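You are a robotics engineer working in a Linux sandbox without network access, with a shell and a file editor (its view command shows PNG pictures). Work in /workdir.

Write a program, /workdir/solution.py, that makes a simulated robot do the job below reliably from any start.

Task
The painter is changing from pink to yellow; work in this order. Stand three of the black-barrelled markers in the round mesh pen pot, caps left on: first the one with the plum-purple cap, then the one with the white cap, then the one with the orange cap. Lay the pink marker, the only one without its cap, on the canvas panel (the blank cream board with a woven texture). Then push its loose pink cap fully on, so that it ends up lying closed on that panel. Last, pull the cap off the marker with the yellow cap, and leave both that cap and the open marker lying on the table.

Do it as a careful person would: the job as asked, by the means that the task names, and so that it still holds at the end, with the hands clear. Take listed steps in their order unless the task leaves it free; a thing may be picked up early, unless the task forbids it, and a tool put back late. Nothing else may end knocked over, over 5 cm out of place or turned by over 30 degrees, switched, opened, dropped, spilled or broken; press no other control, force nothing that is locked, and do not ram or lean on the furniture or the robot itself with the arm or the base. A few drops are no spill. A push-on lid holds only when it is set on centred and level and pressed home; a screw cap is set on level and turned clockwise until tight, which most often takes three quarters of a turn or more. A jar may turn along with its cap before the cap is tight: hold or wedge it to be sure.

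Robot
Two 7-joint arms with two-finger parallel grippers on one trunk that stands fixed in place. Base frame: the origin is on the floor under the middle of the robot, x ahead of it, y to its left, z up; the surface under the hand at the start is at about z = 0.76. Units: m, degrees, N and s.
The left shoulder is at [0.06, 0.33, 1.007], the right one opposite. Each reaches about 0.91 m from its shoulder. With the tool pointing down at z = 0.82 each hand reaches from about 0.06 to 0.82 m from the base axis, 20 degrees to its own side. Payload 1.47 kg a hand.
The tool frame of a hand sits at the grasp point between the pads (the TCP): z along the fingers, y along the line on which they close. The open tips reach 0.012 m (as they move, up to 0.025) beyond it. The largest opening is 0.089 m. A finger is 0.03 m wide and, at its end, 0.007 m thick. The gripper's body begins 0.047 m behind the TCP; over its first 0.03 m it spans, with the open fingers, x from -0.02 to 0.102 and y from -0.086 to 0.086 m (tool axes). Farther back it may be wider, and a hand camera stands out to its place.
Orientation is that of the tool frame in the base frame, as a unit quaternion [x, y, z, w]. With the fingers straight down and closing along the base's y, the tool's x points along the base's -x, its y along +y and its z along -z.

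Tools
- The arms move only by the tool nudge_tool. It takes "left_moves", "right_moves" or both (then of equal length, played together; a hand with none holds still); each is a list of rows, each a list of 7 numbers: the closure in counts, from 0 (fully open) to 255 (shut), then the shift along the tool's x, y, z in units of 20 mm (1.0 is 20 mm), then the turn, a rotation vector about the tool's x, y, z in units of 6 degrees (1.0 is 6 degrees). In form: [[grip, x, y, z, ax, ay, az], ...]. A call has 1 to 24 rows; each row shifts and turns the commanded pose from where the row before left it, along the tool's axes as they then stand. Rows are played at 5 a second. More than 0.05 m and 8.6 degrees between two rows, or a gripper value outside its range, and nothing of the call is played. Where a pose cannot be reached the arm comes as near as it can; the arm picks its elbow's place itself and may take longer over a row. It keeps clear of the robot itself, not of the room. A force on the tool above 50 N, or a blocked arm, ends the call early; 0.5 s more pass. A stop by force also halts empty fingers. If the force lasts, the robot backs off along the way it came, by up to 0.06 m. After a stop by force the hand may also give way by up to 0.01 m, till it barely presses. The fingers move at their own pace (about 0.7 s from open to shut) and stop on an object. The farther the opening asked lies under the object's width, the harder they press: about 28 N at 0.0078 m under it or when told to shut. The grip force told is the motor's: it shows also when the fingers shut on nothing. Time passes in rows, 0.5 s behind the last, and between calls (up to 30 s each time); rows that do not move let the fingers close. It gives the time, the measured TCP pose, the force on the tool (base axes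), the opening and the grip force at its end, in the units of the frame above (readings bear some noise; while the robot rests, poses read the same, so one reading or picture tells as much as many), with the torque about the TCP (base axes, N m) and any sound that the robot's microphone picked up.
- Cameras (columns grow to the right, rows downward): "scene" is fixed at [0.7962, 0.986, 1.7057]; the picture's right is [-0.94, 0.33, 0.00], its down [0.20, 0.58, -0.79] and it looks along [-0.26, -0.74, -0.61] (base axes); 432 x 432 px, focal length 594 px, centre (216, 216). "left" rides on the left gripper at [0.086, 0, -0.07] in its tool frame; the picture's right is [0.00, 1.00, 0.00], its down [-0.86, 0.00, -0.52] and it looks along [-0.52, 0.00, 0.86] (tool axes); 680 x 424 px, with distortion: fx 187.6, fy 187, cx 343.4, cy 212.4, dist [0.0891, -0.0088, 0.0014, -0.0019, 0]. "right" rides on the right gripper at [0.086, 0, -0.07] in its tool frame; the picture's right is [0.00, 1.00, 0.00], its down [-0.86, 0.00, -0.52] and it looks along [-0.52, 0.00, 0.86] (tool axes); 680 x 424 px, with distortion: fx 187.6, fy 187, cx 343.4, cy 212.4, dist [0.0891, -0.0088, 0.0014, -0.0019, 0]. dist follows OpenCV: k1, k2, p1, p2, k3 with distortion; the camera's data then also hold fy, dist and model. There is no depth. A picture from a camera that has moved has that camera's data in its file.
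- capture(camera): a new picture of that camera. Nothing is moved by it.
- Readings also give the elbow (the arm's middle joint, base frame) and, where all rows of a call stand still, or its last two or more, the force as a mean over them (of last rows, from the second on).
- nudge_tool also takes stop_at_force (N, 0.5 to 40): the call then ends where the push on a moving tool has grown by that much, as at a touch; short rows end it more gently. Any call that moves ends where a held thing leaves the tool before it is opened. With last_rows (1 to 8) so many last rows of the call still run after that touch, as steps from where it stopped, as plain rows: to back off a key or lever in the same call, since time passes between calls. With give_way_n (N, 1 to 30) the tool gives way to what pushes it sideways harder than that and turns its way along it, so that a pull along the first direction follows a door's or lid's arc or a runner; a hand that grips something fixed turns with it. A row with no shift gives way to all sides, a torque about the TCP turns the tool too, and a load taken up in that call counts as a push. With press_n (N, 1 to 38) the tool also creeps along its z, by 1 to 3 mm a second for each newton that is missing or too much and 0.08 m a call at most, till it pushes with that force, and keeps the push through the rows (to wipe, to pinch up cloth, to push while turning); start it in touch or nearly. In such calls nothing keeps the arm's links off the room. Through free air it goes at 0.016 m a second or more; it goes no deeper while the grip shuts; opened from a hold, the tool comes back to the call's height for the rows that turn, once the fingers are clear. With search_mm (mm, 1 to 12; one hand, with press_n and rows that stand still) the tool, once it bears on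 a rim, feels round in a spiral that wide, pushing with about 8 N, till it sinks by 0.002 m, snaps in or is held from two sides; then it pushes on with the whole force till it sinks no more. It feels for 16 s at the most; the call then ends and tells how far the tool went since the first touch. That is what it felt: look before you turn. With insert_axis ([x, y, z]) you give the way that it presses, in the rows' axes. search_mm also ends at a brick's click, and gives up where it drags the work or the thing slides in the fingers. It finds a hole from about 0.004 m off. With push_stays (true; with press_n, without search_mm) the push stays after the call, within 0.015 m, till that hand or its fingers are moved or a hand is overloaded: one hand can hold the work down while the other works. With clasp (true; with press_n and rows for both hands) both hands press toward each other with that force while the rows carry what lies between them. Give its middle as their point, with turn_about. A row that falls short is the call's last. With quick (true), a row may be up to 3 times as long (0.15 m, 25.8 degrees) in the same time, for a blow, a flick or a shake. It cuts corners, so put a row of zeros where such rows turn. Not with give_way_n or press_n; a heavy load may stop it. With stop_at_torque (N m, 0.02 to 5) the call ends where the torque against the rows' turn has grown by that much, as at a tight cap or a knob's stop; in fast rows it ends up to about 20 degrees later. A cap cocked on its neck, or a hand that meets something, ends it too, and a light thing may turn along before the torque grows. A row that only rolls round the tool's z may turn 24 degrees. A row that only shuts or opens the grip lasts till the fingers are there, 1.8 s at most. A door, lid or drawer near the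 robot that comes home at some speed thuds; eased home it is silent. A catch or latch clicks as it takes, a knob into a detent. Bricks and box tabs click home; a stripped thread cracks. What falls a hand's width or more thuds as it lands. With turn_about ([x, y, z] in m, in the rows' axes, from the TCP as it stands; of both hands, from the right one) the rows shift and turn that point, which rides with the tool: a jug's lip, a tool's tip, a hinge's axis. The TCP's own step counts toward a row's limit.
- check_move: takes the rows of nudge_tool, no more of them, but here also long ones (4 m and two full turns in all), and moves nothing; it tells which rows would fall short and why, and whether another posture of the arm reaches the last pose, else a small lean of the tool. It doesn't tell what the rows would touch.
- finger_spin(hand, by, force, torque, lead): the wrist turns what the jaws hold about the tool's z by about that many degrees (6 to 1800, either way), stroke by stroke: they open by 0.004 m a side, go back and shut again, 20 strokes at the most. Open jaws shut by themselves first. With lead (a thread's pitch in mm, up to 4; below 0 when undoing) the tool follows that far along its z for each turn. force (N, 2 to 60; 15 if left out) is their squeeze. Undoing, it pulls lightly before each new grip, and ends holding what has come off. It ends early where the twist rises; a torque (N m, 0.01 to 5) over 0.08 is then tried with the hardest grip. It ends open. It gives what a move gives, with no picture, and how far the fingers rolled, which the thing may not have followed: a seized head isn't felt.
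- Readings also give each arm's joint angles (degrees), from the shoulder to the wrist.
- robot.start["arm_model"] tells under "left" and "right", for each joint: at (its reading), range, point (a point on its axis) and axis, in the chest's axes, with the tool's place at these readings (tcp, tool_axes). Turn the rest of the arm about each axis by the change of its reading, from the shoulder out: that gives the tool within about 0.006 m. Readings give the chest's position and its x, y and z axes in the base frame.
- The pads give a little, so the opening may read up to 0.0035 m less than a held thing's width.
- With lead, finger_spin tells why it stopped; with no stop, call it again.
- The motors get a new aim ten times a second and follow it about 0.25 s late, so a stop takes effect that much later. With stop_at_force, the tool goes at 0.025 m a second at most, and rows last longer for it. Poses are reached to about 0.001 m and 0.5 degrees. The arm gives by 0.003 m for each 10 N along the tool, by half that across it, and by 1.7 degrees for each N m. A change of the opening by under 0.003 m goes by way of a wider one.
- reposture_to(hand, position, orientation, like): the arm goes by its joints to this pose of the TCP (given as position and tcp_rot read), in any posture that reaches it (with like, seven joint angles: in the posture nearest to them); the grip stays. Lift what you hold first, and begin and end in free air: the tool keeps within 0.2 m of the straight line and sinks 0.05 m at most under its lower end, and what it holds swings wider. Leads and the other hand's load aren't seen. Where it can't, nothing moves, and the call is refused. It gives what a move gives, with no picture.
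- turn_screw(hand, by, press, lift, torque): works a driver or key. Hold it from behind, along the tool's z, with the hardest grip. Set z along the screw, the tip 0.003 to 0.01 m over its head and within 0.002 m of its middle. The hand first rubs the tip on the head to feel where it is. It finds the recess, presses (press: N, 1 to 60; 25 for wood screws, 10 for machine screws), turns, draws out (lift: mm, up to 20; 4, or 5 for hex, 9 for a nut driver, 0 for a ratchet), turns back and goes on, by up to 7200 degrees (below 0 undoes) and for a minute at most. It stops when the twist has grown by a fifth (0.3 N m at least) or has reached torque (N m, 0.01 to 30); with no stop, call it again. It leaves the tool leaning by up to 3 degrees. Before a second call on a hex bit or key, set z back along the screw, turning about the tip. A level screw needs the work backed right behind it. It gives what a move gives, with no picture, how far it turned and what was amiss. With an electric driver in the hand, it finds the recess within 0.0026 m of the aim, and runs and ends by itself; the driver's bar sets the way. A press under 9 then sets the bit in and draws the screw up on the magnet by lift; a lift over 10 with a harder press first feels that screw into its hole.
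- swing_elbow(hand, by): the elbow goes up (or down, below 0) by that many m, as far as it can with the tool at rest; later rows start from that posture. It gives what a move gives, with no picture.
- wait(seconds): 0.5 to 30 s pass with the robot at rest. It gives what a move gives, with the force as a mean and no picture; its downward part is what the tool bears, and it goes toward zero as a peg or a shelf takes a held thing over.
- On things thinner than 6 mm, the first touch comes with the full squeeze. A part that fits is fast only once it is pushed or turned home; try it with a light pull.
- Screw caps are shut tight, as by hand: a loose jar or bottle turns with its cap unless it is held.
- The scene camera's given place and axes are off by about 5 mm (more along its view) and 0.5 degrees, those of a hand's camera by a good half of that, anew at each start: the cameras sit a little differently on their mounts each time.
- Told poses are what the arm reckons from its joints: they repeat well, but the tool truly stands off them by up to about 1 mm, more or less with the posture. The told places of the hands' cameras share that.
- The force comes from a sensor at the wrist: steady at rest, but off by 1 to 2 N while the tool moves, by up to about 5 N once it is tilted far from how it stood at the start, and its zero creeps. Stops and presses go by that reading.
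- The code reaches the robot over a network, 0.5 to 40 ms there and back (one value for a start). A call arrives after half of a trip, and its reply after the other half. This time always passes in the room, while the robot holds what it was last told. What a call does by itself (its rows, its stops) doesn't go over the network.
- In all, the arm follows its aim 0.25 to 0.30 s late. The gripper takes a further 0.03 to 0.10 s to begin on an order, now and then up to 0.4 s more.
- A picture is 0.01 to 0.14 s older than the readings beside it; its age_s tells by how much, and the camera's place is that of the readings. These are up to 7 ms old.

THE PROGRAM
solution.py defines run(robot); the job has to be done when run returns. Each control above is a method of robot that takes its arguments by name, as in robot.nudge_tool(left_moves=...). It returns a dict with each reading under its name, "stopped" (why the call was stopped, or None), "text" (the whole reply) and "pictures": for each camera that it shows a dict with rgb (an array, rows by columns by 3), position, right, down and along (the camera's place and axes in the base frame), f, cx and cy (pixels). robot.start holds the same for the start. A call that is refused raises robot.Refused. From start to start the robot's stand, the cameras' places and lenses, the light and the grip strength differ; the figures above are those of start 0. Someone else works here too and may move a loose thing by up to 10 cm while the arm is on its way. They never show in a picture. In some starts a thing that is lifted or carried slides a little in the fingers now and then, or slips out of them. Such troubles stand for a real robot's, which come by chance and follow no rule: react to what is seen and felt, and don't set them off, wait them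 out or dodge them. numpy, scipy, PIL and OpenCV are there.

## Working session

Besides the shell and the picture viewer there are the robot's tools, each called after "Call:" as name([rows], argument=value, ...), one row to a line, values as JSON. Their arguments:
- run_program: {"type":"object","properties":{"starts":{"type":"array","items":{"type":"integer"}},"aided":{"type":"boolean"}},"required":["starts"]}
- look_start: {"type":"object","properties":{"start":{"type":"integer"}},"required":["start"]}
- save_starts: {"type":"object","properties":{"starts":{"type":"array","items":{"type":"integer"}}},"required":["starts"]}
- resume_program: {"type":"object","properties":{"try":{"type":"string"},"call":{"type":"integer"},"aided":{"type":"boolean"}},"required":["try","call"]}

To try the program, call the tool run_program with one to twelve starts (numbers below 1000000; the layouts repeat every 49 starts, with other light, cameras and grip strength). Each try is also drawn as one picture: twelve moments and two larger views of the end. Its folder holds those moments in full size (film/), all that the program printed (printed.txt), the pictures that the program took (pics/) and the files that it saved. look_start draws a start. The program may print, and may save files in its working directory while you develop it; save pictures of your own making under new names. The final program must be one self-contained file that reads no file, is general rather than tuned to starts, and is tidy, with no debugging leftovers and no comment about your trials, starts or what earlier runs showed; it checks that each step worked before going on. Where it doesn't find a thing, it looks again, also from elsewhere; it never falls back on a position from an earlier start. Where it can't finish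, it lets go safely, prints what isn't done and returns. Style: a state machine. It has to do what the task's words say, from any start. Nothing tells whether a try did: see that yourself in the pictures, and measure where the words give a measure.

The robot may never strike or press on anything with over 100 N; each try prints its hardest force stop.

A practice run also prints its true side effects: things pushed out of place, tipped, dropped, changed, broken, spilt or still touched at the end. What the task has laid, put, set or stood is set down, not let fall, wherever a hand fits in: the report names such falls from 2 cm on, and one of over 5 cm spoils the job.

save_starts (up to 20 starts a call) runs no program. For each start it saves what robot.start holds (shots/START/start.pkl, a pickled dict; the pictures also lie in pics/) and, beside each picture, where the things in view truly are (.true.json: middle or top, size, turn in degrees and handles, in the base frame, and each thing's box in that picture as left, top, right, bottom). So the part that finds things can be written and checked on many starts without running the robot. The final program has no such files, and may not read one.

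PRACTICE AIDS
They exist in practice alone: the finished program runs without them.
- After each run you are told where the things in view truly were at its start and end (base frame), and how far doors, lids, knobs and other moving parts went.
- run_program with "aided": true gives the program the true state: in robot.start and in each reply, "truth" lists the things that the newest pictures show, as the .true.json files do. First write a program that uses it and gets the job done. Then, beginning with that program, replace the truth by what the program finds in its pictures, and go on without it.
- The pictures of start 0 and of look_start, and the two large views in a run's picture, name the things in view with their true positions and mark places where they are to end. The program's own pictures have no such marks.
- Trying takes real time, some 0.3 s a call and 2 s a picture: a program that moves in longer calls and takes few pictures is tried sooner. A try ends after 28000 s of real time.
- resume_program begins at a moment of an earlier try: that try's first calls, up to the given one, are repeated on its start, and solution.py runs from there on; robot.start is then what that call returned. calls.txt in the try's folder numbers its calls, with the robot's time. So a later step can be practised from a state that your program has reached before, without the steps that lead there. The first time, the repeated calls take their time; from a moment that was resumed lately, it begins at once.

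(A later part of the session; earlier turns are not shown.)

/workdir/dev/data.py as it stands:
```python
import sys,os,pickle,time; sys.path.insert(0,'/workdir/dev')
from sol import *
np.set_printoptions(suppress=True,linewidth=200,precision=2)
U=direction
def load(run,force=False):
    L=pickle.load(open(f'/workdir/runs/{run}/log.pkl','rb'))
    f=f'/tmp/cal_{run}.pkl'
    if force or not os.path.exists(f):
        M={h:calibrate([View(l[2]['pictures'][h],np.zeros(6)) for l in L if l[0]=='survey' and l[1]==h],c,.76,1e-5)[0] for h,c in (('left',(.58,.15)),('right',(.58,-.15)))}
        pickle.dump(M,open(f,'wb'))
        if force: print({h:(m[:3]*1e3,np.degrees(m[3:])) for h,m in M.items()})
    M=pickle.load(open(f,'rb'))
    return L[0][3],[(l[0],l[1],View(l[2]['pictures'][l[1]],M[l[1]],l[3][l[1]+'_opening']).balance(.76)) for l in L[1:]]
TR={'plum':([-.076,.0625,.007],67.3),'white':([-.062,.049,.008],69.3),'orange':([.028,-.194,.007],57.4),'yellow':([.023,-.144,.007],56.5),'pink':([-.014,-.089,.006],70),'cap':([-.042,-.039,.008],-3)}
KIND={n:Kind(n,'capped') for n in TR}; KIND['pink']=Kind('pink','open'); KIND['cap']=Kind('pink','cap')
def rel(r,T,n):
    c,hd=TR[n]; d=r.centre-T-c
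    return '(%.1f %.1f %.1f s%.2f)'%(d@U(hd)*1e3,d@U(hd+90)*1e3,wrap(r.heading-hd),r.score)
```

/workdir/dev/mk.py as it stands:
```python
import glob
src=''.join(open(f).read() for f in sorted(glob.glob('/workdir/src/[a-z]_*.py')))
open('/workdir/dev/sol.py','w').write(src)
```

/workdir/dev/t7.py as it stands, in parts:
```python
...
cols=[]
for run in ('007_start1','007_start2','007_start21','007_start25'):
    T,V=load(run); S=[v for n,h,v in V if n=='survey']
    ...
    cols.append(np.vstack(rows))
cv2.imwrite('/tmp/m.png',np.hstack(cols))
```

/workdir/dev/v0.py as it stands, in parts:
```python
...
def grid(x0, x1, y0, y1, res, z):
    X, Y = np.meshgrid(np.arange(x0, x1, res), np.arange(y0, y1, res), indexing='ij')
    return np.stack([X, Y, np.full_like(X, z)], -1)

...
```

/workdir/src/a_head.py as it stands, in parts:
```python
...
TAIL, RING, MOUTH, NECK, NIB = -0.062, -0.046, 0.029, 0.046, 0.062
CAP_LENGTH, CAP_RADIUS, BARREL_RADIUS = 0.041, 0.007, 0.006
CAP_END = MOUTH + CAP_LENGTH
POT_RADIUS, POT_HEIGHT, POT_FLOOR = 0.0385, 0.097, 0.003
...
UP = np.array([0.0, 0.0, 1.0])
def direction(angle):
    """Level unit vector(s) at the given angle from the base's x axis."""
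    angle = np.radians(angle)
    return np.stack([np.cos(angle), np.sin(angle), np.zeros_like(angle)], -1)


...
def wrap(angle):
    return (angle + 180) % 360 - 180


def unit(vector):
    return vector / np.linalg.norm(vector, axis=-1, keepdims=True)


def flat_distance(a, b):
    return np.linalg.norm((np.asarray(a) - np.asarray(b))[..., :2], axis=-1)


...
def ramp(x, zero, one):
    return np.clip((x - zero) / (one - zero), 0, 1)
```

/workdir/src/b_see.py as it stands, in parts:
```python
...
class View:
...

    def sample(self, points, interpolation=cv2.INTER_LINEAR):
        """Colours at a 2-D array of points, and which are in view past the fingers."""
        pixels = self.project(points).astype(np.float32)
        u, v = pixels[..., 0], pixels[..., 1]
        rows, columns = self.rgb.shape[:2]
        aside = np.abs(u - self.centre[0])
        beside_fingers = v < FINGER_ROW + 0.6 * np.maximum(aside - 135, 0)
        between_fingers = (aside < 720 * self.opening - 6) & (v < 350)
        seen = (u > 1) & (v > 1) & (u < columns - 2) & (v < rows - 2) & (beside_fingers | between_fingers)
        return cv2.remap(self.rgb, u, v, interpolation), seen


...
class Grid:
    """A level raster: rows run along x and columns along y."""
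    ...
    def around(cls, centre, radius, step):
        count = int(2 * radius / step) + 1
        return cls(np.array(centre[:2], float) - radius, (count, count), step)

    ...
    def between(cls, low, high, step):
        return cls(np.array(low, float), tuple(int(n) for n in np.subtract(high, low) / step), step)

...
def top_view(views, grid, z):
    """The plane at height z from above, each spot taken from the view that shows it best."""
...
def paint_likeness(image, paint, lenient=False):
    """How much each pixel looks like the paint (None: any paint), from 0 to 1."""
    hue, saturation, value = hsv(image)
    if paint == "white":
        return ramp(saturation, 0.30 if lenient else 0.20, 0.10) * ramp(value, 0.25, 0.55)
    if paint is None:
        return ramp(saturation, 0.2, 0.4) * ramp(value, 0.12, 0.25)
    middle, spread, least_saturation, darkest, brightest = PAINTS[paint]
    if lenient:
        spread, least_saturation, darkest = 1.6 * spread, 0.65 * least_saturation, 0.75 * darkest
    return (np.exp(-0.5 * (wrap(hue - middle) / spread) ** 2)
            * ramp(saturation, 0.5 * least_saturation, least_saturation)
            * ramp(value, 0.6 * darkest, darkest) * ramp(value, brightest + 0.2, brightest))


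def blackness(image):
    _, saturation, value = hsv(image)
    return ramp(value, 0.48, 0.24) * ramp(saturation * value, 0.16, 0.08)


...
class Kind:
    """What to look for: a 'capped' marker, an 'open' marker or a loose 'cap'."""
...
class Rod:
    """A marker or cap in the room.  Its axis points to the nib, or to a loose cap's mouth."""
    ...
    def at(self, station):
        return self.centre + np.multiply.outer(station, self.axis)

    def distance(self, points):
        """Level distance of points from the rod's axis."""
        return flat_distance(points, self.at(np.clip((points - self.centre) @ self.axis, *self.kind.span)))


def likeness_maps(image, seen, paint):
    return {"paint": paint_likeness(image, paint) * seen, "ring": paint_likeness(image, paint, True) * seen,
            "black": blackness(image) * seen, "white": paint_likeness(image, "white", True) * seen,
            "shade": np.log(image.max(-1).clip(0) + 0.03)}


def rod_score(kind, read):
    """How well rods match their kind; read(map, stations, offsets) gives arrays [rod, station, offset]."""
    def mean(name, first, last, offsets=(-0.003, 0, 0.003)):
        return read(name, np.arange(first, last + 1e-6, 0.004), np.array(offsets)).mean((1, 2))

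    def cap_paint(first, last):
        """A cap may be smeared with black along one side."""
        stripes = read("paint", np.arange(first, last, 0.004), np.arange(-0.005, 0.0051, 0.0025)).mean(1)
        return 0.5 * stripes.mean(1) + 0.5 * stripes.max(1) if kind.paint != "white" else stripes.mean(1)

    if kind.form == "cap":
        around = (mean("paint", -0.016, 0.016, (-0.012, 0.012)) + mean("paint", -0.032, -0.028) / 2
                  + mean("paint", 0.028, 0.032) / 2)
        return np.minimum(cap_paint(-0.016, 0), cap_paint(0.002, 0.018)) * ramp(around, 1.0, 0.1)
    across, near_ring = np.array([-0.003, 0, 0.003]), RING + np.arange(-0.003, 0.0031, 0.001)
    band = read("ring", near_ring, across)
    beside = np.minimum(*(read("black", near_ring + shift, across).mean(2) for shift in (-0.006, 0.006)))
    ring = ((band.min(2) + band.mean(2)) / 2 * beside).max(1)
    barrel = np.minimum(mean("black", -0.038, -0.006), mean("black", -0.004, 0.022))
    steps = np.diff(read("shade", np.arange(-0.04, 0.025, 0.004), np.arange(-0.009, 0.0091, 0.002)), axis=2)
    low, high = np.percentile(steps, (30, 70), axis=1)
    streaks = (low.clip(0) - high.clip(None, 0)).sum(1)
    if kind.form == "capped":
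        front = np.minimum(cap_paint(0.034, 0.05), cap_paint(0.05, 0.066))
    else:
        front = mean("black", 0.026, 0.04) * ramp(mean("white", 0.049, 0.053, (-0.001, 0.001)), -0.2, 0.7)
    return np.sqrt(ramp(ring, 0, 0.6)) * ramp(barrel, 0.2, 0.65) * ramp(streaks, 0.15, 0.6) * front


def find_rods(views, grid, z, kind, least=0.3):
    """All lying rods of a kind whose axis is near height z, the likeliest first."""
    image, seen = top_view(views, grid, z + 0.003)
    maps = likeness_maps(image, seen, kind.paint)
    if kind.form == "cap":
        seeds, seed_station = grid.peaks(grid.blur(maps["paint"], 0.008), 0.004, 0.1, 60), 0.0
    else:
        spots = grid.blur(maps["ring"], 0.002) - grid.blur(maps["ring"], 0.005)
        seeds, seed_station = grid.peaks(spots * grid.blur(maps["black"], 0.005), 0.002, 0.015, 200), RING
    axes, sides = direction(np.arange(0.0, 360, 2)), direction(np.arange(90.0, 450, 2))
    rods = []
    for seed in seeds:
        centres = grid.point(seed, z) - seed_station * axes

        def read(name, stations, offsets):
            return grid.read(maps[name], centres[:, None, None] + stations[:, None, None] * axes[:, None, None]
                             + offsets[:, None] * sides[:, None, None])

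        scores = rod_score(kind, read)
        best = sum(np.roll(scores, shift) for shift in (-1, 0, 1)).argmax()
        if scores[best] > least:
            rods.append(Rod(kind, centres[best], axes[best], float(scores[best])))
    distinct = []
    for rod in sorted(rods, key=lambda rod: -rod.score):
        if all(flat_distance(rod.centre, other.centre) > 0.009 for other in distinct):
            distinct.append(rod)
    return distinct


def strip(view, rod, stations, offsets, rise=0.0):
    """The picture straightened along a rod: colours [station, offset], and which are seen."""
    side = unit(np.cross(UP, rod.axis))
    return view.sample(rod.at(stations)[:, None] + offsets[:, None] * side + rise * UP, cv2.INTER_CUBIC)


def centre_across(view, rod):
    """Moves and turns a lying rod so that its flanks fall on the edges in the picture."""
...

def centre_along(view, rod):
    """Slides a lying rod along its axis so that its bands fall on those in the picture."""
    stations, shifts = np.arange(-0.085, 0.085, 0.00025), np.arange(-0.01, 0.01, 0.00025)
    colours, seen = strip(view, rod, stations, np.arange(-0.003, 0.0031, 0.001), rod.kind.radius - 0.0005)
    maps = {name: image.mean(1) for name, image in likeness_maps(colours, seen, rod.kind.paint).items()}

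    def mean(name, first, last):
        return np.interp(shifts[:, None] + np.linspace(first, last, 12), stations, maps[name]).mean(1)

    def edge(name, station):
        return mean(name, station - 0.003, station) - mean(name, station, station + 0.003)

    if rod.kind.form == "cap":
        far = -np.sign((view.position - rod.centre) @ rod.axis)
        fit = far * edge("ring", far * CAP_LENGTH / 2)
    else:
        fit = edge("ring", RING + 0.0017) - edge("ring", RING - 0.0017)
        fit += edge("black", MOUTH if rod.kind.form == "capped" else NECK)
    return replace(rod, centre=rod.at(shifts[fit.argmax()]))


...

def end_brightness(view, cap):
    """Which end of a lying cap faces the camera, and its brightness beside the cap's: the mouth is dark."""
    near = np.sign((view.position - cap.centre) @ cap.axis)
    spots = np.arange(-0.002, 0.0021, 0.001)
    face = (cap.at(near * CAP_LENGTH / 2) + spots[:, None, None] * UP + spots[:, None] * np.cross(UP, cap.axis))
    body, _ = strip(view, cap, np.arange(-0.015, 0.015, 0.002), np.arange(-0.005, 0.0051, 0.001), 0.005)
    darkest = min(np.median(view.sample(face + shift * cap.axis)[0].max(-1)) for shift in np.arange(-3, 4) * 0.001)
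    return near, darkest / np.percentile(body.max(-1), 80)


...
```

```bash
cd /workdir; for s in 2 4 3; do echo == $s; cut -c1-175 runs/010_start$s/log.txt | awk '!(/>>/ && seen[$0]++)' | head -90; done
```

```text
== 2
      >> right joints allow a turn about the tool's z of: [250.0, -260.0]
      >> right joints allow a turn about the tool's z of: [140.0, -360.0]
clear 0.004
      >> left joints allow a turn about the tool's z of: [50.0, -360.0]
down False 0.7923 left 18.2 [0.6246, 0.0612, 0.7929] -5.0 -14.9 F [0.3, -0.2, 0.0] T [0.0, 0.05, 0.02] op 0.0276 []
shut left 19.4 [0.6246, 0.0612, 0.793] -5.0 -14.9 F [0.3, -0.2, -0.2] T [0.0, 0.04, 0.02] op 0.0139 []
    T pink marker cap [0.627, 0.061, 0.788] 125.0 90 []
    T stained backing sheet [0.626, 0.13, 0.76] None None [0.76, 0.76, 0.761, 0.761]
    T flower painting [0.668, 0.134, 0.762] None None [0.763, 0.766, 0.761, 0.761]
      >> stopped in row 19 (left hand): the force on the tool changed by as much as was asked; the commanded pose now lies on the row's line, as far along as the tool got
clear 0.003
down False 0.7913 left 31.9 [0.6238, 0.0614, 0.7916] -5.0 -14.9 F [0.3, 0.2, 0.0] T [-0.05, 0.05, 0.0] op 0.0283 []
shut left 33.1 [0.6239, 0.0613, 0.7917] -5.0 -14.9 F [0.2, 0.0, 0.1] T [-0.03, 0.03, 0.01] op 0.0139 []
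    T pink marker cap [0.627, 0.062, 0.789] 125.0 90 []
    T stained backing sheet [0.626, 0.127, 0.76] None None [0.76, 0.76, 0.761, 0.761]
    T flower painting [0.668, 0.131, 0.762] None None [0.763, 0.766, 0.761, 0.761]
clear 0.0025
down False 0.7908 left 44.8 [0.6226, 0.0602, 0.7909] -5.0 -14.9 F [0.3, -0.2, -0.1] T [0.0, 0.04, 0.02] op 0.0283 []
shut left 46.0 [0.6226, 0.06, 0.7911] -5.0 -15.1 F [0.0, -0.4, 0.3] T [0.0, 0.0, 0.02] op 0.0139 []
    T pink marker cap [0.628, 0.061, 0.788] -92.0 90 []
    T stained backing sheet [0.626, 0.127, 0.76] None None [0.76, 0.76, 0.761, 0.761]
    T flower painting [0.668, 0.131, 0.762] None None [0.763, 0.766, 0.761, 0.761]
clear 0.002
down False 0.7903 left 58.5 [0.6216, 0.061, 0.7898] -5.0 -14.9 F [0.2, 0.0, 0.0] T [-0.02, 0.04, 0.01] op 0.0283 []
shut left 59.6 [0.6218, 0.0612, 0.7899] -5.0 -14.9 F [0.2, -0.3, -0.1] T [0.01, 0.01, 0.01] op 0.0144 []
    T pink marker cap [0.628, 0.061, 0.788] -62.0 90 []
    T stained backing sheet [0.623, 0.122, 0.767] None None [0.76, 0.76, 0.764, 0.76]
    T flower painting [0.666, 0.125, 0.773] None None [0.774, 0.761, 0.774, 0.79]
      >> stopped in row 18 (left hand): the force on the tool changed by as much as was asked; the commanded pose now lies on the row's line, as far along as the tool got
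clear -1
      >> stopped in row 13 (left hand): the force on the tool changed by as much as was asked; the commanded pose now lies on the row's line, as far along as the tool got
down True 0.7863 left 72.9 [0.6198, 0.0615, 0.789] -5.0 -14.9 F [-0.1, -0.1, 0.0] T [0.0, -0.01, 0.01] op 0.0276 []
shut left 75.4 [0.6197, 0.0615, 0.7908] -5.0 -14.9 F [0.1, -0.1, -0.2] T [-0.01, 0.01, 0.01] op 0.0139 []
    T pink marker cap [0.63, 0.061, 0.789] -24.0 87 []
    T stained backing sheet [0.622, 0.127, 0.76] None None [0.76, 0.76, 0.761, 0.761]
    T flower painting [0.664, 0.129, 0.762] None None [0.766, 0.761, 0.761, 0.763]
clear 0.0015
down False 0.7898 left 87.1 [0.6207, 0.0615, 0.7906] -5.0 -14.9 F [-0.1, 0.0, -0.4] T [-0.03, -0.02, 0.0] op 0.0276 []
shut left 88.3 [0.6206, 0.0614, 0.7907] -5.0 -15.1 F [0.0, -0.3, 0.1] T [0.0, 0.01, 0.01] op 0.0139 []
    T pink marker cap [0.629, 0.062, 0.788] -4.0 88 []
    T stained backing sheet [0.624, 0.128, 0.76] None None [0.76, 0.76, 0.761, 0.761]
    T flower painting [0.666, 0.132, 0.762] None None [0.763, 0.766, 0.761, 0.761]
clear 0.001
down False 0.7893 left 100.0 [0.6201, 0.0618, 0.7885] -5.0 -14.9 F [-0.1, -0.3, 0.2] T [0.0, -0.04, 0.0] op 0.0276 []
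shut left 101.3 [0.6202, 0.0619, 0.7889] -5.0 -15.0 F [0.0, 0.1, 1.0] T [0.03, -0.04, 0.02] op 0.0144 []
    T pink marker cap [0.63, 0.062, 0.787] -71.0 90 []
    T stained backing sheet [0.624, 0.122, 0.76] None None [0.76, 0.76, 0.761, 0.761]
    T flower painting [0.666, 0.125, 0.762] None None [0.763, 0.766, 0.761, 0.761]
== 4
      >> right joints allow a turn about the tool's z of: [250.0, -260.0]
      >> right joints allow a turn about the tool's z of: [140.0, -360.0]
      >> left joints allow a turn about the tool's z of: [110.0, -300.0]
      >> stopped in row 14 (left hand): the force on the tool changed by as much as was asked; the commanded pose now lies on the row's line, as far along as the tool got
down True 0.7883 left 18.9 [0.6253, 0.116, 0.7912] 67.4 -0.1 F [-0.4, 0.2, 1.1] T [-0.02, -0.05, 0.01] op 0.0155 []
    T plum paint marker [0.644, 0.162, 0.767] -115.0 89 []
    T white paint marker [0.659, 0.149, 0.767] -104.0 89 []
    T stained backing sheet [0.676, 0.13, 0.76] None None [0.76, 0.76, 0.761, 0.761]
    T flower painting [0.718, 0.134, 0.761] None None [0.763, 0.766, 0.761, 0.761]
down False 0.7883 left 20.8 [0.6252, 0.1159, 0.7906] 67.3 -0.0 F [-0.7, 0.0, 4.3] T [-0.09, -0.11, -0.01] op 0.0155 []
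    T plum paint marker [0.644, 0.162, 0.767] -105.0 89 []
    T white paint marker [0.66, 0.149, 0.767] -154.0 89 []
    T stained backing sheet [0.676, 0.13, 0.76] None None [0.76, 0.76, 0.761, 0.761]
    T flower painting [0.718, 0.134, 0.761] None None [0.763, 0.766, 0.761, 0.761]
down False 0.7883 left 22.4 [0.6257, 0.1154, 0.7906] 67.3 -0.1 F [-1.5, -0.6, 7.5] T [-0.07, -0.15, -0.01] op 0.0155 []
    T plum paint marker [0.644, 0.163, 0.767] -104.0 89 []
    T white paint marker [0.66, 0.148, 0.767] -90.0 89 []
    T stained backing sheet [0.677, 0.13, 0.76] None None [0.76, 0.76, 0.761, 0.761]
    T flower painting [0.719, 0.134, 0.761] None None [0.763, 0.766, 0.761, 0.761]
shut left 23.6 [0.6254, 0.1155, 0.7902] 67.2 0.1 F [-1.2, -0.6, 6.9] T [-0.07, -0.12, -0.02] op 0.0121 []
    T plum paint marker [0.643, 0.165, 0.791] -76.0 89 []
    T white paint marker [0.657, 0.149, 0.768] 162.0 89 []
    T stained backing sheet [0.676, 0.13, 0.76] None None [0.76, 0.76, 0.761, 0.761]
    T flower painting [0.718, 0.134, 0.762] None None [0.763, 0.766, 0.761, 0.761]
== 3
      >> right joints allow a turn about the tool's z of: [180.0, -250.0]
      >> right joints allow a turn about the tool's z of: [140.0, -360.0]
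      >> left joints allow a turn about the tool's z of: [50.0, -360.0]
down False 0.7918 left 18.3 [0.6236, 0.0107, 0.7913] -5.0 -15.0 F [0.3, 0.3, -0.4] T [-0.04, 0.02, -0.01] op 0.0225 []
shut left 19.4 [0.6236, 0.0107, 0.7913] -5.0 -15.0 F [0.2, 0.3, -0.4] T [-0.03, 0.0, -0.01] op 0.014 []
      >> left joints allow a turn about the tool's z of: [20.0, -360.0]
    T pink paint marker [0.656, -0.039, 0.766] -110.0 90 []
    T pink marker cap [0.628, 0.011, 0.907] -135.0 90 []
    T stained backing sheet [0.626, 0.08, 0.76] None None [0.76, 0.76, 0.761, 0.761]
      >> left joints allow a turn about the tool's z of: [160.0, -230.0]
      >> left joints allow a turn about the tool's z of: [230.0, -160.0]
      >> right joints allow a turn about the tool's z of: [70.0, -340.0]
down False 0.7898 right 39.2 [0.6497, -0.0582, 0.7893] 69.8 -15.4 F [-0.3, -0.3, -0.2] T [0.06, -0.05, -0.01] op 0.0215 []
shut right 40.6 [0.6497, -0.0582, 0.7893] 69.8 -15.4 F [-0.3, -0.2, -0.2] T [0.05, -0.05, -0.01] op 0.012 []
      >> right joints allow a turn about the tool's z of: [50.0, -330.0]
      >> right joints allow a turn about the tool's z of: [70.0, -360.0]
    T pink paint marker [0.379, 0.149, 0.773] 89.0 90 []
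    T pink marker cap [0.42, 0.416, 0.906] 86.0 91 []
      >> left joints allow a turn about the tool's z of: [240.0, -130.0]
    T pink paint marker [0.379, 0.149, 0.773] 92.0 90 []
    T pink marker cap [0.381, 0.24, 0.774] 128.0 90 []
off [0, 0, 0] goal [0.38       0.20387392 0.79729684]
      >> left joints allow a turn about the tool's z of: [240.0, -120.0]
      >> stopped in row 20 (left hand): the force on the tool changed by as much as was asked; the commanded pose now lies on the row's line, as far along as the tool got
push True 3 left 60.2 [0.3805, 0.2006, 0.7956] -90.2 -15.1 F [-1.2, 1.2, 1.0] T [-0.12, 0.05, -0.03] op 0.014 []
        R [0.3799, 0.1276, 0.7953] [1.0, -0.5, -1.1]
    T pink paint marker [0.38, 0.147, 0.772] 100.0 91 []
    T pink marker cap [0.381, 0.197, 0.772] 117.0 90 []
      >> heard: snap
push False 8 left 62.6 [0.3801, 0.1979, 0.7965] -90.0 -14.8 F [-1.0, 4.0, -0.9] T [0.04, 0.01, -0.04] op 0.014 ['heard:snap']
        R [0.3802, 0.1262, 0.796] [0.7, -3.9, 1.2]
    T pink paint marker [0.38, 0.146, 0.773] 97.0 91 []
    T pink marker cap [0.38, 0.194, 0.773] 170.0 90 []
push False 15 left 64.4 [0.3798, 0.1971, 0.7969] -89.9 -14.5 F [-0.2, 6.0, -2.1] T [0.07, 0.0, -0.02] op 0.014 []
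        R [0.3801, 0.1255, 0.7963] [-0.1, -5.8, 2.4]
    T pink paint marker [0.38, 0.145, 0.773] 94.0 90 []
    T pink marker cap [0.38, 0.194, 0.774] -153.0 90 []
push False 25 left 66.0 [0.3797, 0.1967, 0.7968] -89.8 -15.0 F [-0.2, 7.1, -2.6] T [0.15, 0.0, -0.05] op 0.014 []
        R [0.3803, 0.125, 0.7963] [-0.3, -6.9, 2.7]
    T pink paint marker [0.38, 0.145, 0.773] 96.0 90 []
    T pink marker cap [0.38, 0.193, 0.773] 131.0 90 []
      >> stopped in row 13 (left hand): the force on the tool changed by as much as was asked; the commanded pose now lies on the row's line, as far along as the tool got
pull True 4 left 70.0 [0.3799, 0.2015, 0.7985] -90.0 -15.4 F [-0.3, 0.1, -0.3] T [-0.01, 0.05, -0.05] op 0.014 []
      >> heard: pop
pull False 8 left 80.3 [0.3802, 0.2451, 0.796] -90.2 -15.0 F [0.2, 0.2, 0.1] T [-0.02, 0.02, -0.01] op 0.014 []
    T pink paint marker [0.38, 0.149, 0.774] 109.0 90 []
    T pink marker cap [0.38, 0.241, 0.772] -161.0 90 []
    T pink paint marker [0.38, 0.149, 0.774] 109.0 90 []
    T pink marker cap [0.382, 0.24, 0.774] -160.0 90 []
off [0.002, 0, 0] goal [0.382      0.20387392 0.79729684]
      >> stopped in row 21 (left hand): the force on the tool changed by as much as was asked; the commanded pose now lies on the row's line, as far along as the tool got
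push True 3 left 93.0 [0.3817, 0.2004, 0.7964] -90.2 -15.2 F [-1.4, -1.5, 1.2] T [-0.11, 0.07, -0.09] op 0.014 []
        R [0.3812, 0.1283, 0.7959] [1.3, 1.5, -1.3]
    T pink paint marker [0.381, 0.148, 0.773] 109.0 91 []
    T pink marker cap [0.382, 0.196, 0.773] 110.0 90 []
push False 8 left 95.2 [0.3819, 0.1981, 0.7962] -90.2 -15.0 F [-1.1, 3.0, 0.1] T [-0.06, 0.09, -0.12] op 0.014 []
        R [0.3815, 0.1265, 0.7957] [1.0, -3.1, 0.1]
    T pink paint marker [0.382, 0.146, 0.772] 105.0 91 []
    T pink marker cap [0.382, 0.194, 0.773] 125.0 90 []
push False 15 left 96.9 [0.3823, 0.197, 0.7967] -89.8 -14.6 F [-1.0, 5.0, -1.4] T [0.02, 0.06, -0.16] op 0.014 []
        R [0.3819, 0.1256, 0.7963] [0.9, -5.1, 1.6]
    T pink paint marker [0.382, 0.145, 0.773] 106.0 91 []
    T pink marker cap [0.382, 0.193, 0.773] -124.0 90 []
push False 25 left 98.5 [0.3818, 0.1964, 0.7969] -89.6 -14.8 F [-0.6, 6.6, -2.1] T [0.04, 0.1, -0.13] op 0.014 []
        R [0.3819, 0.1249, 0.7961] [0.8, -6.4, 1.9]
    T pink paint marker [0.382, 0.145, 0.773] 121.0 91 []
    T pink marker cap [0.382, 0.193, 0.773] -179.0 90 []
      >> stopped in row 12 (left hand): the force on the tool changed by as much as was asked; the commanded pose now lies on the row's line, as far along as the tool got
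pull True 4 left 102.5 [0.3821, 0.2017, 0.7983] -90.1 -15.2 F [-0.6, 0.3, 0.2] T [-0.01, 0.02, -0.09] op 0.014 []
      >> stopped in row 10 (left hand): the force on the tool changed by as much as was asked; the commanded pose now lies on the row's line, as far along as the tool got
pull True 8 left 105.9 [0.3819, 0.2055, 0.7984] -90.1 -15.5 F [-0.1, -0.4, 0.5] T [-0.03, 0.06, -0.09] op 0.014 []
pull False 15 left 115.4 [0.3822, 0.2449, 0.7957] -90.3 -14.7 F [0.2, 0.1, 0.2] T [-0.02, 0.02, -0.01] op 0.014 []
    T pink paint marker [0.382, 0.153, 0.775] 124.0 91 []
    T pink marker cap [0.382, 0.241, 0.772] -147.0 90 []
    T pink paint marker [0.382, 0.153, 0.775] 124.0 91 []
    T pink marker cap [0.381, 0.24, 0.776] 114.0 90 []
off [0, 0, 0.0025] goal [0.38       0.20387392 0.79979684]
      >> stopped in row 23 (left hand): the force on the tool changed by as much as was asked; the commanded pose now lies on the row's line, as far along as the tool got
push True 3 left 123.2 [0.3807, 0.2219, 0.7988] -89.7 -15.2 F [1.5, 0.0, -0.2] T [-0.02, 0.04, 0.0] op 0.014 []
        R [0.3812, 0.1334, 0.7982] [-1.3, -0.1, 0.1]
    T pink paint marker [0.381, 0.153, 0.775] 124.0 91 []
    T pink marker cap [0.381, 0.218, 0.775] 118.0 90 []
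push False 8 left 130.3 [0.3803, 0.2015, 0.7995] -89.7 -14.5 F [3.6, 8.0, -3.4] T [0.19, -0.02, 0.04] op 0.014 []
        R [0.3807, 0.1299, 0.7981] [-3.5, -8.0, 3.5]
    T pink paint marker [0.381, 0.15, 0.775] -174.0 90 []
    T pink marker cap [0.381, 0.198, 0.776] -144.0 90 []
push False 15 left 132.7 [0.3801, 0.1984, 0.7993] -90.1 -14.2 F [4.6, 12.7, -3.5] T [0.35, -0.09, 0.09] op 0.014 []
        R [0.3806, 0.1273, 0.7967] [-4.3, -12.5, 3.9]
    T pink paint marker [0.38, 0.147, 0.774] -109.0 89 []
    T pink marker cap [0.38, 0.195, 0.776] -101.0 89 []
```

```bash
cd /workdir; grep -n -E "heard|^off|^push|^pull" runs/010_start3/log.txt | cut -c1-130; tail -22 runs/010_start3/log.txt | grep -E " T |  R " | cut -c1-100
```

```text
26:off [0, 0, 0] goal [0.38       0.20387392 0.79729684]
30:push True 3 left 60.2 [0.3805, 0.2006, 0.7956] -90.2 -15.1 F [-1.2, 1.2, 1.0] T [-0.12, 0.05, -0.03] op 0.014 []
35:      >> heard: snap
36:push False 8 left 62.6 [0.3801, 0.1979, 0.7965] -90.0 -14.8 F [-1.0, 4.0, -0.9] T [0.04, 0.01, -0.04] op 0.014 ['heard:snap']
41:push False 15 left 64.4 [0.3798, 0.1971, 0.7969] -89.9 -14.5 F [-0.2, 6.0, -2.1] T [0.07, 0.0, -0.02] op 0.014 []
46:push False 25 left 66.0 [0.3797, 0.1967, 0.7968] -89.8 -15.0 F [-0.2, 7.1, -2.6] T [0.15, 0.0, -0.05] op 0.014 []
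52:pull True 4 left 70.0 [0.3799, 0.2015, 0.7985] -90.0 -15.4 F [-0.3, 0.1, -0.3] T [-0.01, 0.05, -0.05] op 0.014 []
54:      >> heard: pop
56:pull False 8 left 80.3 [0.3802, 0.2451, 0.796] -90.2 -15.0 F [0.2, 0.2, 0.1] T [-0.02, 0.02, -0.01] op 0.014 []
62:off [0.002, 0, 0] goal [0.382      0.20387392 0.79729684]
65:      >> heard: snap
67:push True 3 left 93.0 [0.3817, 0.2004, 0.7964] -90.2 -15.2 F [-1.4, -1.5, 1.2] T [-0.11, 0.07, -0.09] op 0.014 []
72:push False 8 left 95.2 [0.3819, 0.1981, 0.7962] -90.2 -15.0 F [-1.1, 3.0, 0.1] T [-0.06, 0.09, -0.12] op 0.014 []
77:push False 15 left 96.9 [0.3823, 0.197, 0.7967] -89.8 -14.6 F [-1.0, 5.0, -1.4] T [0.02, 0.06, -0.16] op 0.014 []
82:push False 25 left 98.5 [0.3818, 0.1964, 0.7969] -89.6 -14.8 F [-0.6, 6.6, -2.1] T [0.04, 0.1, -0.13] op 0.014 []
88:pull True 4 left 102.5 [0.3821, 0.2017, 0.7983] -90.1 -15.2 F [-0.6, 0.3, 0.2] T [-0.01, 0.02, -0.09] op 0.014 []
91:pull True 8 left 105.9 [0.3819, 0.2055, 0.7984] -90.1 -15.5 F [-0.1, -0.4, 0.5] T [-0.03, 0.06, -0.09] op 0.014 []
93:      >> heard: pop
95:pull False 15 left 115.4 [0.3822, 0.2449, 0.7957] -90.3 -14.7 F [0.2, 0.1, 0.2] T [-0.02, 0.02, -0.01] op 0.014 []
101:off [0, 0, 0.0025] goal [0.38       0.20387392 0.79979684]
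104:push True 3 left 123.2 [0.3807, 0.2219, 0.7988] -89.7 -15.2 F [1.5, 0.0, -0.2] T [-0.02, 0.04, 0.0] op 0.014 []
109:      >> heard: snap
111:push False 8 left 130.3 [0.3803, 0.2015, 0.7995] -89.7 -14.5 F [3.6, 8.0, -3.4] T [0.19, -0.02, 0.04] op 0.014 []
116:push False 15 left 132.7 [0.3801, 0.1984, 0.7993] -90.1 -14.2 F [4.6, 12.7, -3.5] T [0.35, -0.09, 0.09] op 0.014 []
121:push False 25 left 134.5 [0.3802, 0.1967, 0.8] -89.8 -14.9 F [3.9, 15.0, -3.3] T [0.38, -0.08, 0.03] op 0.014 []
127:pull True 4 left 140.0 [0.38, 0.2057, 0.7997] -90.4 -16.1 F [1.8, 0.3, 1.4] T [-0.05, 0.03, 0.01] op 0.014 []
130:pull True 8 left 143.6 [0.3799, 0.2099, 0.7998] -90.5 -16.3 F [0.3, -0.3, 1.8] T [-0.12, 0.06, -0.04] op 0.014 []
132:      >> heard: pop
134:pull False 15 left 152.1 [0.38, 0.2454, 0.8004] -89.8 -14.7 F [0.0, 0.2, 0.3] T [-0.04, 0.0, -0.01] op 0.014 []
push False 15 left 132.7 [0.3801, 0.1984, 0.7993] -90.1 -14.2 F [4.6, 12.7, -3.5] T [0.35, -0.09, 0.
        R [0.3806, 0.1273, 0.7967] [-4.3, -12.5, 3.9]
    T pink paint marker [0.38, 0.147, 0.774] -109.0 89 []
    T pink marker cap [0.38, 0.195, 0.776] -101.0 89 []
push False 25 left 134.5 [0.3802, 0.1967, 0.8] -89.8 -14.9 F [3.9, 15.0, -3.3] T [0.38, -0.08, 0.03]
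        R [0.3812, 0.1255, 0.796] [-4.2, -14.8, 3.4]
    T pink paint marker [0.381, 0.145, 0.774] -114.0 88 []
    T pink marker cap [0.381, 0.193, 0.776] -111.0 88 []
pull True 4 left 140.0 [0.38, 0.2057, 0.7997] -90.4 -16.1 F [1.8, 0.3, 1.4] T [-0.05, 0.03, 0.01] op
pull True 8 left 143.6 [0.3799, 0.2099, 0.7998] -90.5 -16.3 F [0.3, -0.3, 1.8] T [-0.12, 0.06, -0.04
pull False 15 left 152.1 [0.38, 0.2454, 0.8004] -89.8 -14.7 F [0.0, 0.2, 0.3] T [-0.04, 0.0, -0.01] 
    T pink paint marker [0.38, 0.158, 0.775] -139.0 90 []
    T pink marker cap [0.38, 0.242, 0.777] -101.0 88 []
```

```bash
cd /workdir; python3 - <<'E'
s=open('src/b_see.py').read()
def sub(a,b):
    global s
    assert s.count(a)==1,(a,s.count(a))
    s=s.replace(a,b)
sub('''        return ramp(saturation, 0.30 if lenient else 0.20, 0.10) * ramp(value, 0.25, 0.55)
    if paint is None:
        return ramp(saturation, 0.2, 0.4) * ramp(value, 0.12, 0.25)
''','''        return ramp(saturation, 0.30 if lenient else 0.18, 0.10 if lenient else 0.06) * ramp(value, 0.25, 0.55)
    if paint is None:
        return np.maximum(ramp(saturation * value, 0.06, 0.14), 0.8 * ramp(value, 0.35, 0.6))
''')
sub('''        return flat_distance(points, self.at(np.clip((points - self.centre) @ self.axis, *self.kind.span)))
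''','''        return flat_distance(points, self.at(np.clip((points - self.centre) @ self.axis, *self.kind.span)))

    def overlaps(self, other):
        return (self.distance(other.at(np.linspace(*other.kind.span, 12))) < 0.007).sum() > 2

    def matches(self, other, gap, angle):
        return flat_distance(self.centre, other.centre) < gap and abs(wrap(self.heading - other.heading)) < angle
''')
sub('''    barrel = np.minimum(mean("black", -0.038, -0.006), mean("black", -0.004, 0.022))
''','''    barrel = np.min([mean("black", -0.058, -0.052), mean("black", -0.038, -0.006), mean("black", -0.004, 0.022)], 0)
''')
a=s.index("    distinct = []\n"); b=s.index("def strip(")
s=s[:a]+'''    return best_distinct(rods, lambda rod, other: flat_distance(rod.centre, other.centre) < 0.009)


def best_distinct(rods, same):
    distinct = []
    for rod in sorted(rods, key=lambda rod: -rod.score):
        if not any(same(rod, other) for other in distinct):
            distinct.append(rod)
    return distinct


'''+s[b:]
a=s.index("def centre_along("); b=s.index("def end_brightness(")
s=s[:a]+'''def rod_reader(view, kind, centres, axes, sides):
    """A reader, as rod_score takes it, for rods in any attitude: it reads the side that faces the camera."""
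    def read(name, stations, offsets):
        points = centres[:, None] + stations[:, None] * axes[:, None]
        facing = view.position - points
        facing = unit(facing - (facing * axes[:, None]).sum(-1, keepdims=True) * axes[:, None])
        points = (points + 0.9 * kind.radius * facing)[:, :, None] + offsets[:, None] * sides[:, None, None]
        colours, seen = view.sample(points.reshape(len(centres), -1, 3))
        return likeness(name, colours, seen, kind.paint).reshape(points.shape[:3])
    return read


def band_fit(kind, read):
    """How well the ring and the front end of the black part of markers fall on those in the picture."""
    def edge(name, station):
        steps = np.arange(-0.00275, 0.003, 0.0005)
        return read(name, station + steps, np.array([-0.002, 0, 0.002])).mean(2) @ -np.sign(steps) / 6

    front = edge("black", MOUTH if kind.form == "capped" else NECK)
    return edge("ring", RING + 0.0017) - edge("ring", RING - 0.0017) + front


def centre_along(view, rod):
    """Slides a lying rod along its axis so that its bands, or a cap's far end, fall on those in the picture."""
    centres = rod.at(np.arange(-0.01, 0.01, 0.00025))
    axes = np.tile(rod.axis, (len(centres), 1))
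    read = rod_reader(view, rod.kind, centres, axes, np.cross(UP, axes))
    if rod.kind.form == "cap":
        far, steps = -np.sign((view.position - rod.centre) @ rod.axis), np.arange(-0.00275, 0.003, 0.0005)
        fit = read("ring", far * (CAP_LENGTH / 2 + steps), np.array([-0.002, 0, 0.002])).mean(2) @ -np.sign(steps)
    else:
        fit = band_fit(rod.kind, read)
    return replace(rod, centre=centres[fit.argmax()])


def sharpen(view, rod):
    """The exact pose of a lying rod from one view, scored anew."""
    for _ in range(2):
        rod = centre_along(view, centre_across(view, rod))
    rod = centre_across(view, rod)
    read = rod_reader(view, rod.kind, rod.centre[None], rod.axis[None], np.cross(UP, rod.axis)[None])
    return replace(rod, score=float(rod_score(rod.kind, read)[0]))


def examine(views, rod):
    """A lying rod's pose and score from the few views that show it best."""
    def merit(view):
        seen = strip(view, rod, np.linspace(*rod.kind.span, 12), np.array([-0.008, 0.008]))[1]
        return seen.mean() ** 4 * (view.position - rod.centre)[2] / ((view.position - rod.centre) ** 2).sum()

    best = sorted(views, key=merit, reverse=True)[:3]
    rods = sorted((sharpen(view, rod) for view in best if merit(view) >= 0.5 * merit(best[0])),
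                  key=lambda rod: -rod.score)
    return replace(rods[0], score=float(np.mean([rod.score for rod in rods[:2]])))


def fit_held(view, rod, station, side):
    """A marker in the fingers, if it has slid along itself or tipped about the station where it is held."""
    slides, tips = (x.ravel() for x in np.meshgrid(np.arange(-0.025, 0.0251, 0.001), np.arange(-50.0, 50.1, 1.0)))
    axes = direction(tips) @ np.array([rod.axis, np.cross(side, rod.axis), side])
    centres = rod.at(station) + (slides - station)[:, None] * axes
    fit = band_fit(rod.kind, rod_reader(view, rod.kind, centres, axes, np.tile(side, (len(axes), 1))))
    best = (fit - 8 * np.abs(slides) - 0.005 * np.abs(tips)).argmax()
    return Rod(rod.kind, centres[best], axes[best], float(fit[best]))


def fit_standing(views, kind, pot):
    """The marker that best fits the views among all that could stand cap up in the pot."""
    disc = Grid.around(np.zeros(2), POT_RADIUS - BARREL_RADIUS, 0.008).points(0.0).reshape(-1, 3)
    disc = disc[flat_distance(disc, np.zeros(3)) < POT_RADIUS - BARREL_RADIUS]
    tops = np.vstack([disc, (POT_RADIUS - CAP_RADIUS) * direction(np.arange(0.0, 360, 6))]) + POT_HEIGHT * UP
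    feet = np.repeat(disc + (POT_FLOOR + 0.002) * UP, len(tops), 0)
    axes = unit(np.tile(tops, (len(disc), 1)) - feet)
    centres, scores = pot + feet - TAIL * axes, []
    for view in views:
        read = rod_reader(view, kind, centres, axes, unit(np.cross(axes, view.position - centres)))
        cap, barrel = (read(name, np.linspace(first, last, 6), np.array([-0.003, 0.003])).mean((1, 2))
                       for name, first, last in (("paint", 0.034, 0.064), ("black", -0.038, 0.024)))
        scores.append(cap * barrel)
    scores = np.mean(scores, 0)
    return Rod(kind, centres[scores.argmax()], axes[scores.argmax()], float(scores.max()))


'''+s[b:]
a=s.index("def likeness_maps("); b=s.index("def rod_score(")
s=s[:a]+'''def likeness(name, image, seen, paint):
    """One of the maps by which the parts of a rod with that paint are told."""
    if name == "shade":
        return np.log(image.max(-1).clip(0) + 0.03)
    if name == "black":
        return blackness(image) * seen
    return paint_likeness(image, "white" if name == "cone" else paint, lenient=name != "paint") * seen


'''+s[b:]
sub('mean("white", 0.049','mean("cone", 0.049')
sub("    maps = likeness_maps(image, seen, kind.paint)\n",'    maps = {name: likeness(name, image, seen, kind.paint) for name in ("paint", "ring", "black", "cone", "shade")}\n')
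s+='''

def bare_table(image):
    return blackness(image) > 0.5


def find_tall_things(views, grid, table_z):
    """Points on top of whatever may stand tall: no view shows bare table behind them."""
    heights, solid = np.zeros(grid.shape), np.ones(grid.shape, bool)
    for height in np.arange(0.07, 0.16, 0.02):
        shown = np.zeros(grid.shape, bool)
        for view in views:
            bare = cv2.erode(bare_table(view.rgb).astype(np.uint8), np.ones((7, 7), np.uint8))
            behind, seen = view.sample(grid.points(table_z + height), image=bare)
            solid &= ~(seen & (behind > 0))
            shown |= seen
        heights[solid & shown] = height + 0.01
    return (grid.points(table_z) + heights[..., None] * UP)[heights > 0]
'''
sub('''    def sample(self, points, interpolation=cv2.INTER_LINEAR):
        """Colours at a 2-D array of points, and which are in view past the fingers."""''','''    def sample(self, points, interpolation=cv2.INTER_LINEAR, image=None):
        """Colours (or an image's values) at a 2-D array of points, and which are in view past the fingers."""''')
sub("cv2.remap(self.rgb, u, v, interpolation), seen","cv2.remap(self.rgb if image is None else image, u, v, interpolation), seen")
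open('src/b_see.py','w').write(s)
E
python3 dev/mk.py; cd dev; cat > t8.py <<'E'
from data import *
G=Grid.between((.22,-.55),(.92,.6),.001)
out=[]
for run in ('007_start1','007_start2','007_start21','007_start25'):
    T,V=load(run); S=[v for n,h,v in V if n=='survey']
    for n in TR:
        t=time.time(); R=sorted((examine(S,r) for r in find_rods(S,G,.767,KIND[n],.1)[:6]),key=lambda r:-r.score); R=best_distinct(R,Rod.overlaps)
        print(' ',n,[rel(r,T,n) for r in R[:2]],'%.1fs'%(time.time()-t))
    t=time.time(); R=best_distinct([examine(S,r) for r in find_rods(S,G,.767,Kind(None,'capped'),.3)],Rod.overlaps); print(len(R),time.time()-t)
    im,seen=top_view(S,G,.767); im=(im[...,::-1].clip(0,1)*255).astype(np.uint8).copy()
    px=lambda p: tuple(int(x) for x in ((p[:2]-G.corner)/G.step)[::-1])
    t=time.time(); tall=find_tall_things(S,Grid.between((.22,-.55),(.95,.6),.01),.76); print(len(tall),time.time()-t)
    for p in tall: cv2.circle(im,px(p),2,(255,int((p[2]-.82)*2550),0),-1)
    for r in R:
        if r.score>.3: cv2.arrowedLine(im,px(r.at(TAIL)),px(r.at(CAP_END)),(0,255,0),1,tipLength=.08); cv2.putText(im,'%d'%(r.score*10),px(r.at(TAIL)),0,.4,(0,255,255))
    out.append(cv2.resize(im[::-1,::-1],None,fx=.66,fy=.66,interpolation=cv2.INTER_AREA))
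cv2.imwrite('/tmp/m.png',np.vstack([np.hstack(out[:2]),np.hstack(out[2:])]))
E
python3 t8.py
```

```text
  plum ['(-1.7 0.3 -0.7 s1.00)'] 1.7s
  white ['(-0.9 0.4 -0.4 s0.89)', '(-26.2 19.7 177.5 s0.13)'] 2.3s
  orange ['(-0.5 0.1 0.0 s0.97)', '(94.3 -88.7 8.1 s0.12)'] 1.6s
  yellow ['(-4.3 0.9 -0.3 s0.59)'] 1.9s
  pink ['(-0.4 -0.2 -0.1 s0.62)', '(120.7 110.5 -3.1 s0.03)'] 1.8s
  cap ['(-0.8 -2.3 -3.6 s0.96)', '(39.2 63.0 139.1 s0.03)'] 1.5s
20 3.6258726119995117
751 0.1610255241394043
  plum ['(0.5 0.2 -0.5 s0.99)'] 1.4s
  white ['(0.7 0.2 -0.3 s0.99)', '(-24.7 19.7 176.7 s0.30)'] 2.3s
  orange ['(1.3 -1.0 0.5 s0.97)', '(95.5 -90.4 5.2 s0.17)'] 1.6s
  yellow ['(-1.3 -2.2 -1.6 s0.95)'] 1.5s
  pink ['(1.8 -0.4 -0.6 s1.00)', '(-98.9 -68.0 175.5 s0.02)'] 1.4s
  cap ['(0.3 -1.2 177.5 s0.97)', '(92.8 48.3 1.5 s0.36)'] 1.2s
16 3.3160884380340576
744 0.1733567714691162
  plum ['(0.1 -3.6 -0.5 s0.98)'] 1.5s
  white ['(0.8 -3.6 -0.4 s0.99)', '(211.0 -134.2 44.1 s0.23)'] 2.6s
  orange ['(-0.0 -3.0 -0.2 s0.98)', '(73.0 9.6 -3.3 s0.11)'] 1.5s
  yellow ['(-0.7 -2.1 -1.1 s0.69)'] 1.9s
  pink ['(1.3 -4.3 -0.7 s0.89)'] 1.2s
  cap ['(1.6 -1.3 -1.6 s0.98)', '(94.3 36.8 1.6 s0.25)'] 1.2s
17 3.0217056274414062
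704 0.15879297256469727
  plum ['(0.6 -1.1 -0.8 s0.94)'] 1.3s
  white ['(1.4 -1.5 -0.8 s0.93)', '(-90.8 -239.2 0.4 s0.30)'] 2.1s
  orange ['(1.4 -1.0 0.7 s0.97)', '(94.8 -93.5 7.0 s0.27)'] 1.4s
  yellow ['(0.6 -2.8 -0.3 s0.81)'] 1.6s
  pink ['(0.7 -2.5 -0.4 s1.00)', '(-99.3 -60.4 167.7 s0.07)'] 1.3s
  cap ['(2.3 -1.3 177.0 s0.99)', '(-20.7 145.7 69.9 s0.41)'] 1.2s
16 3.2026617527008057
872 0.20647740364074707
```

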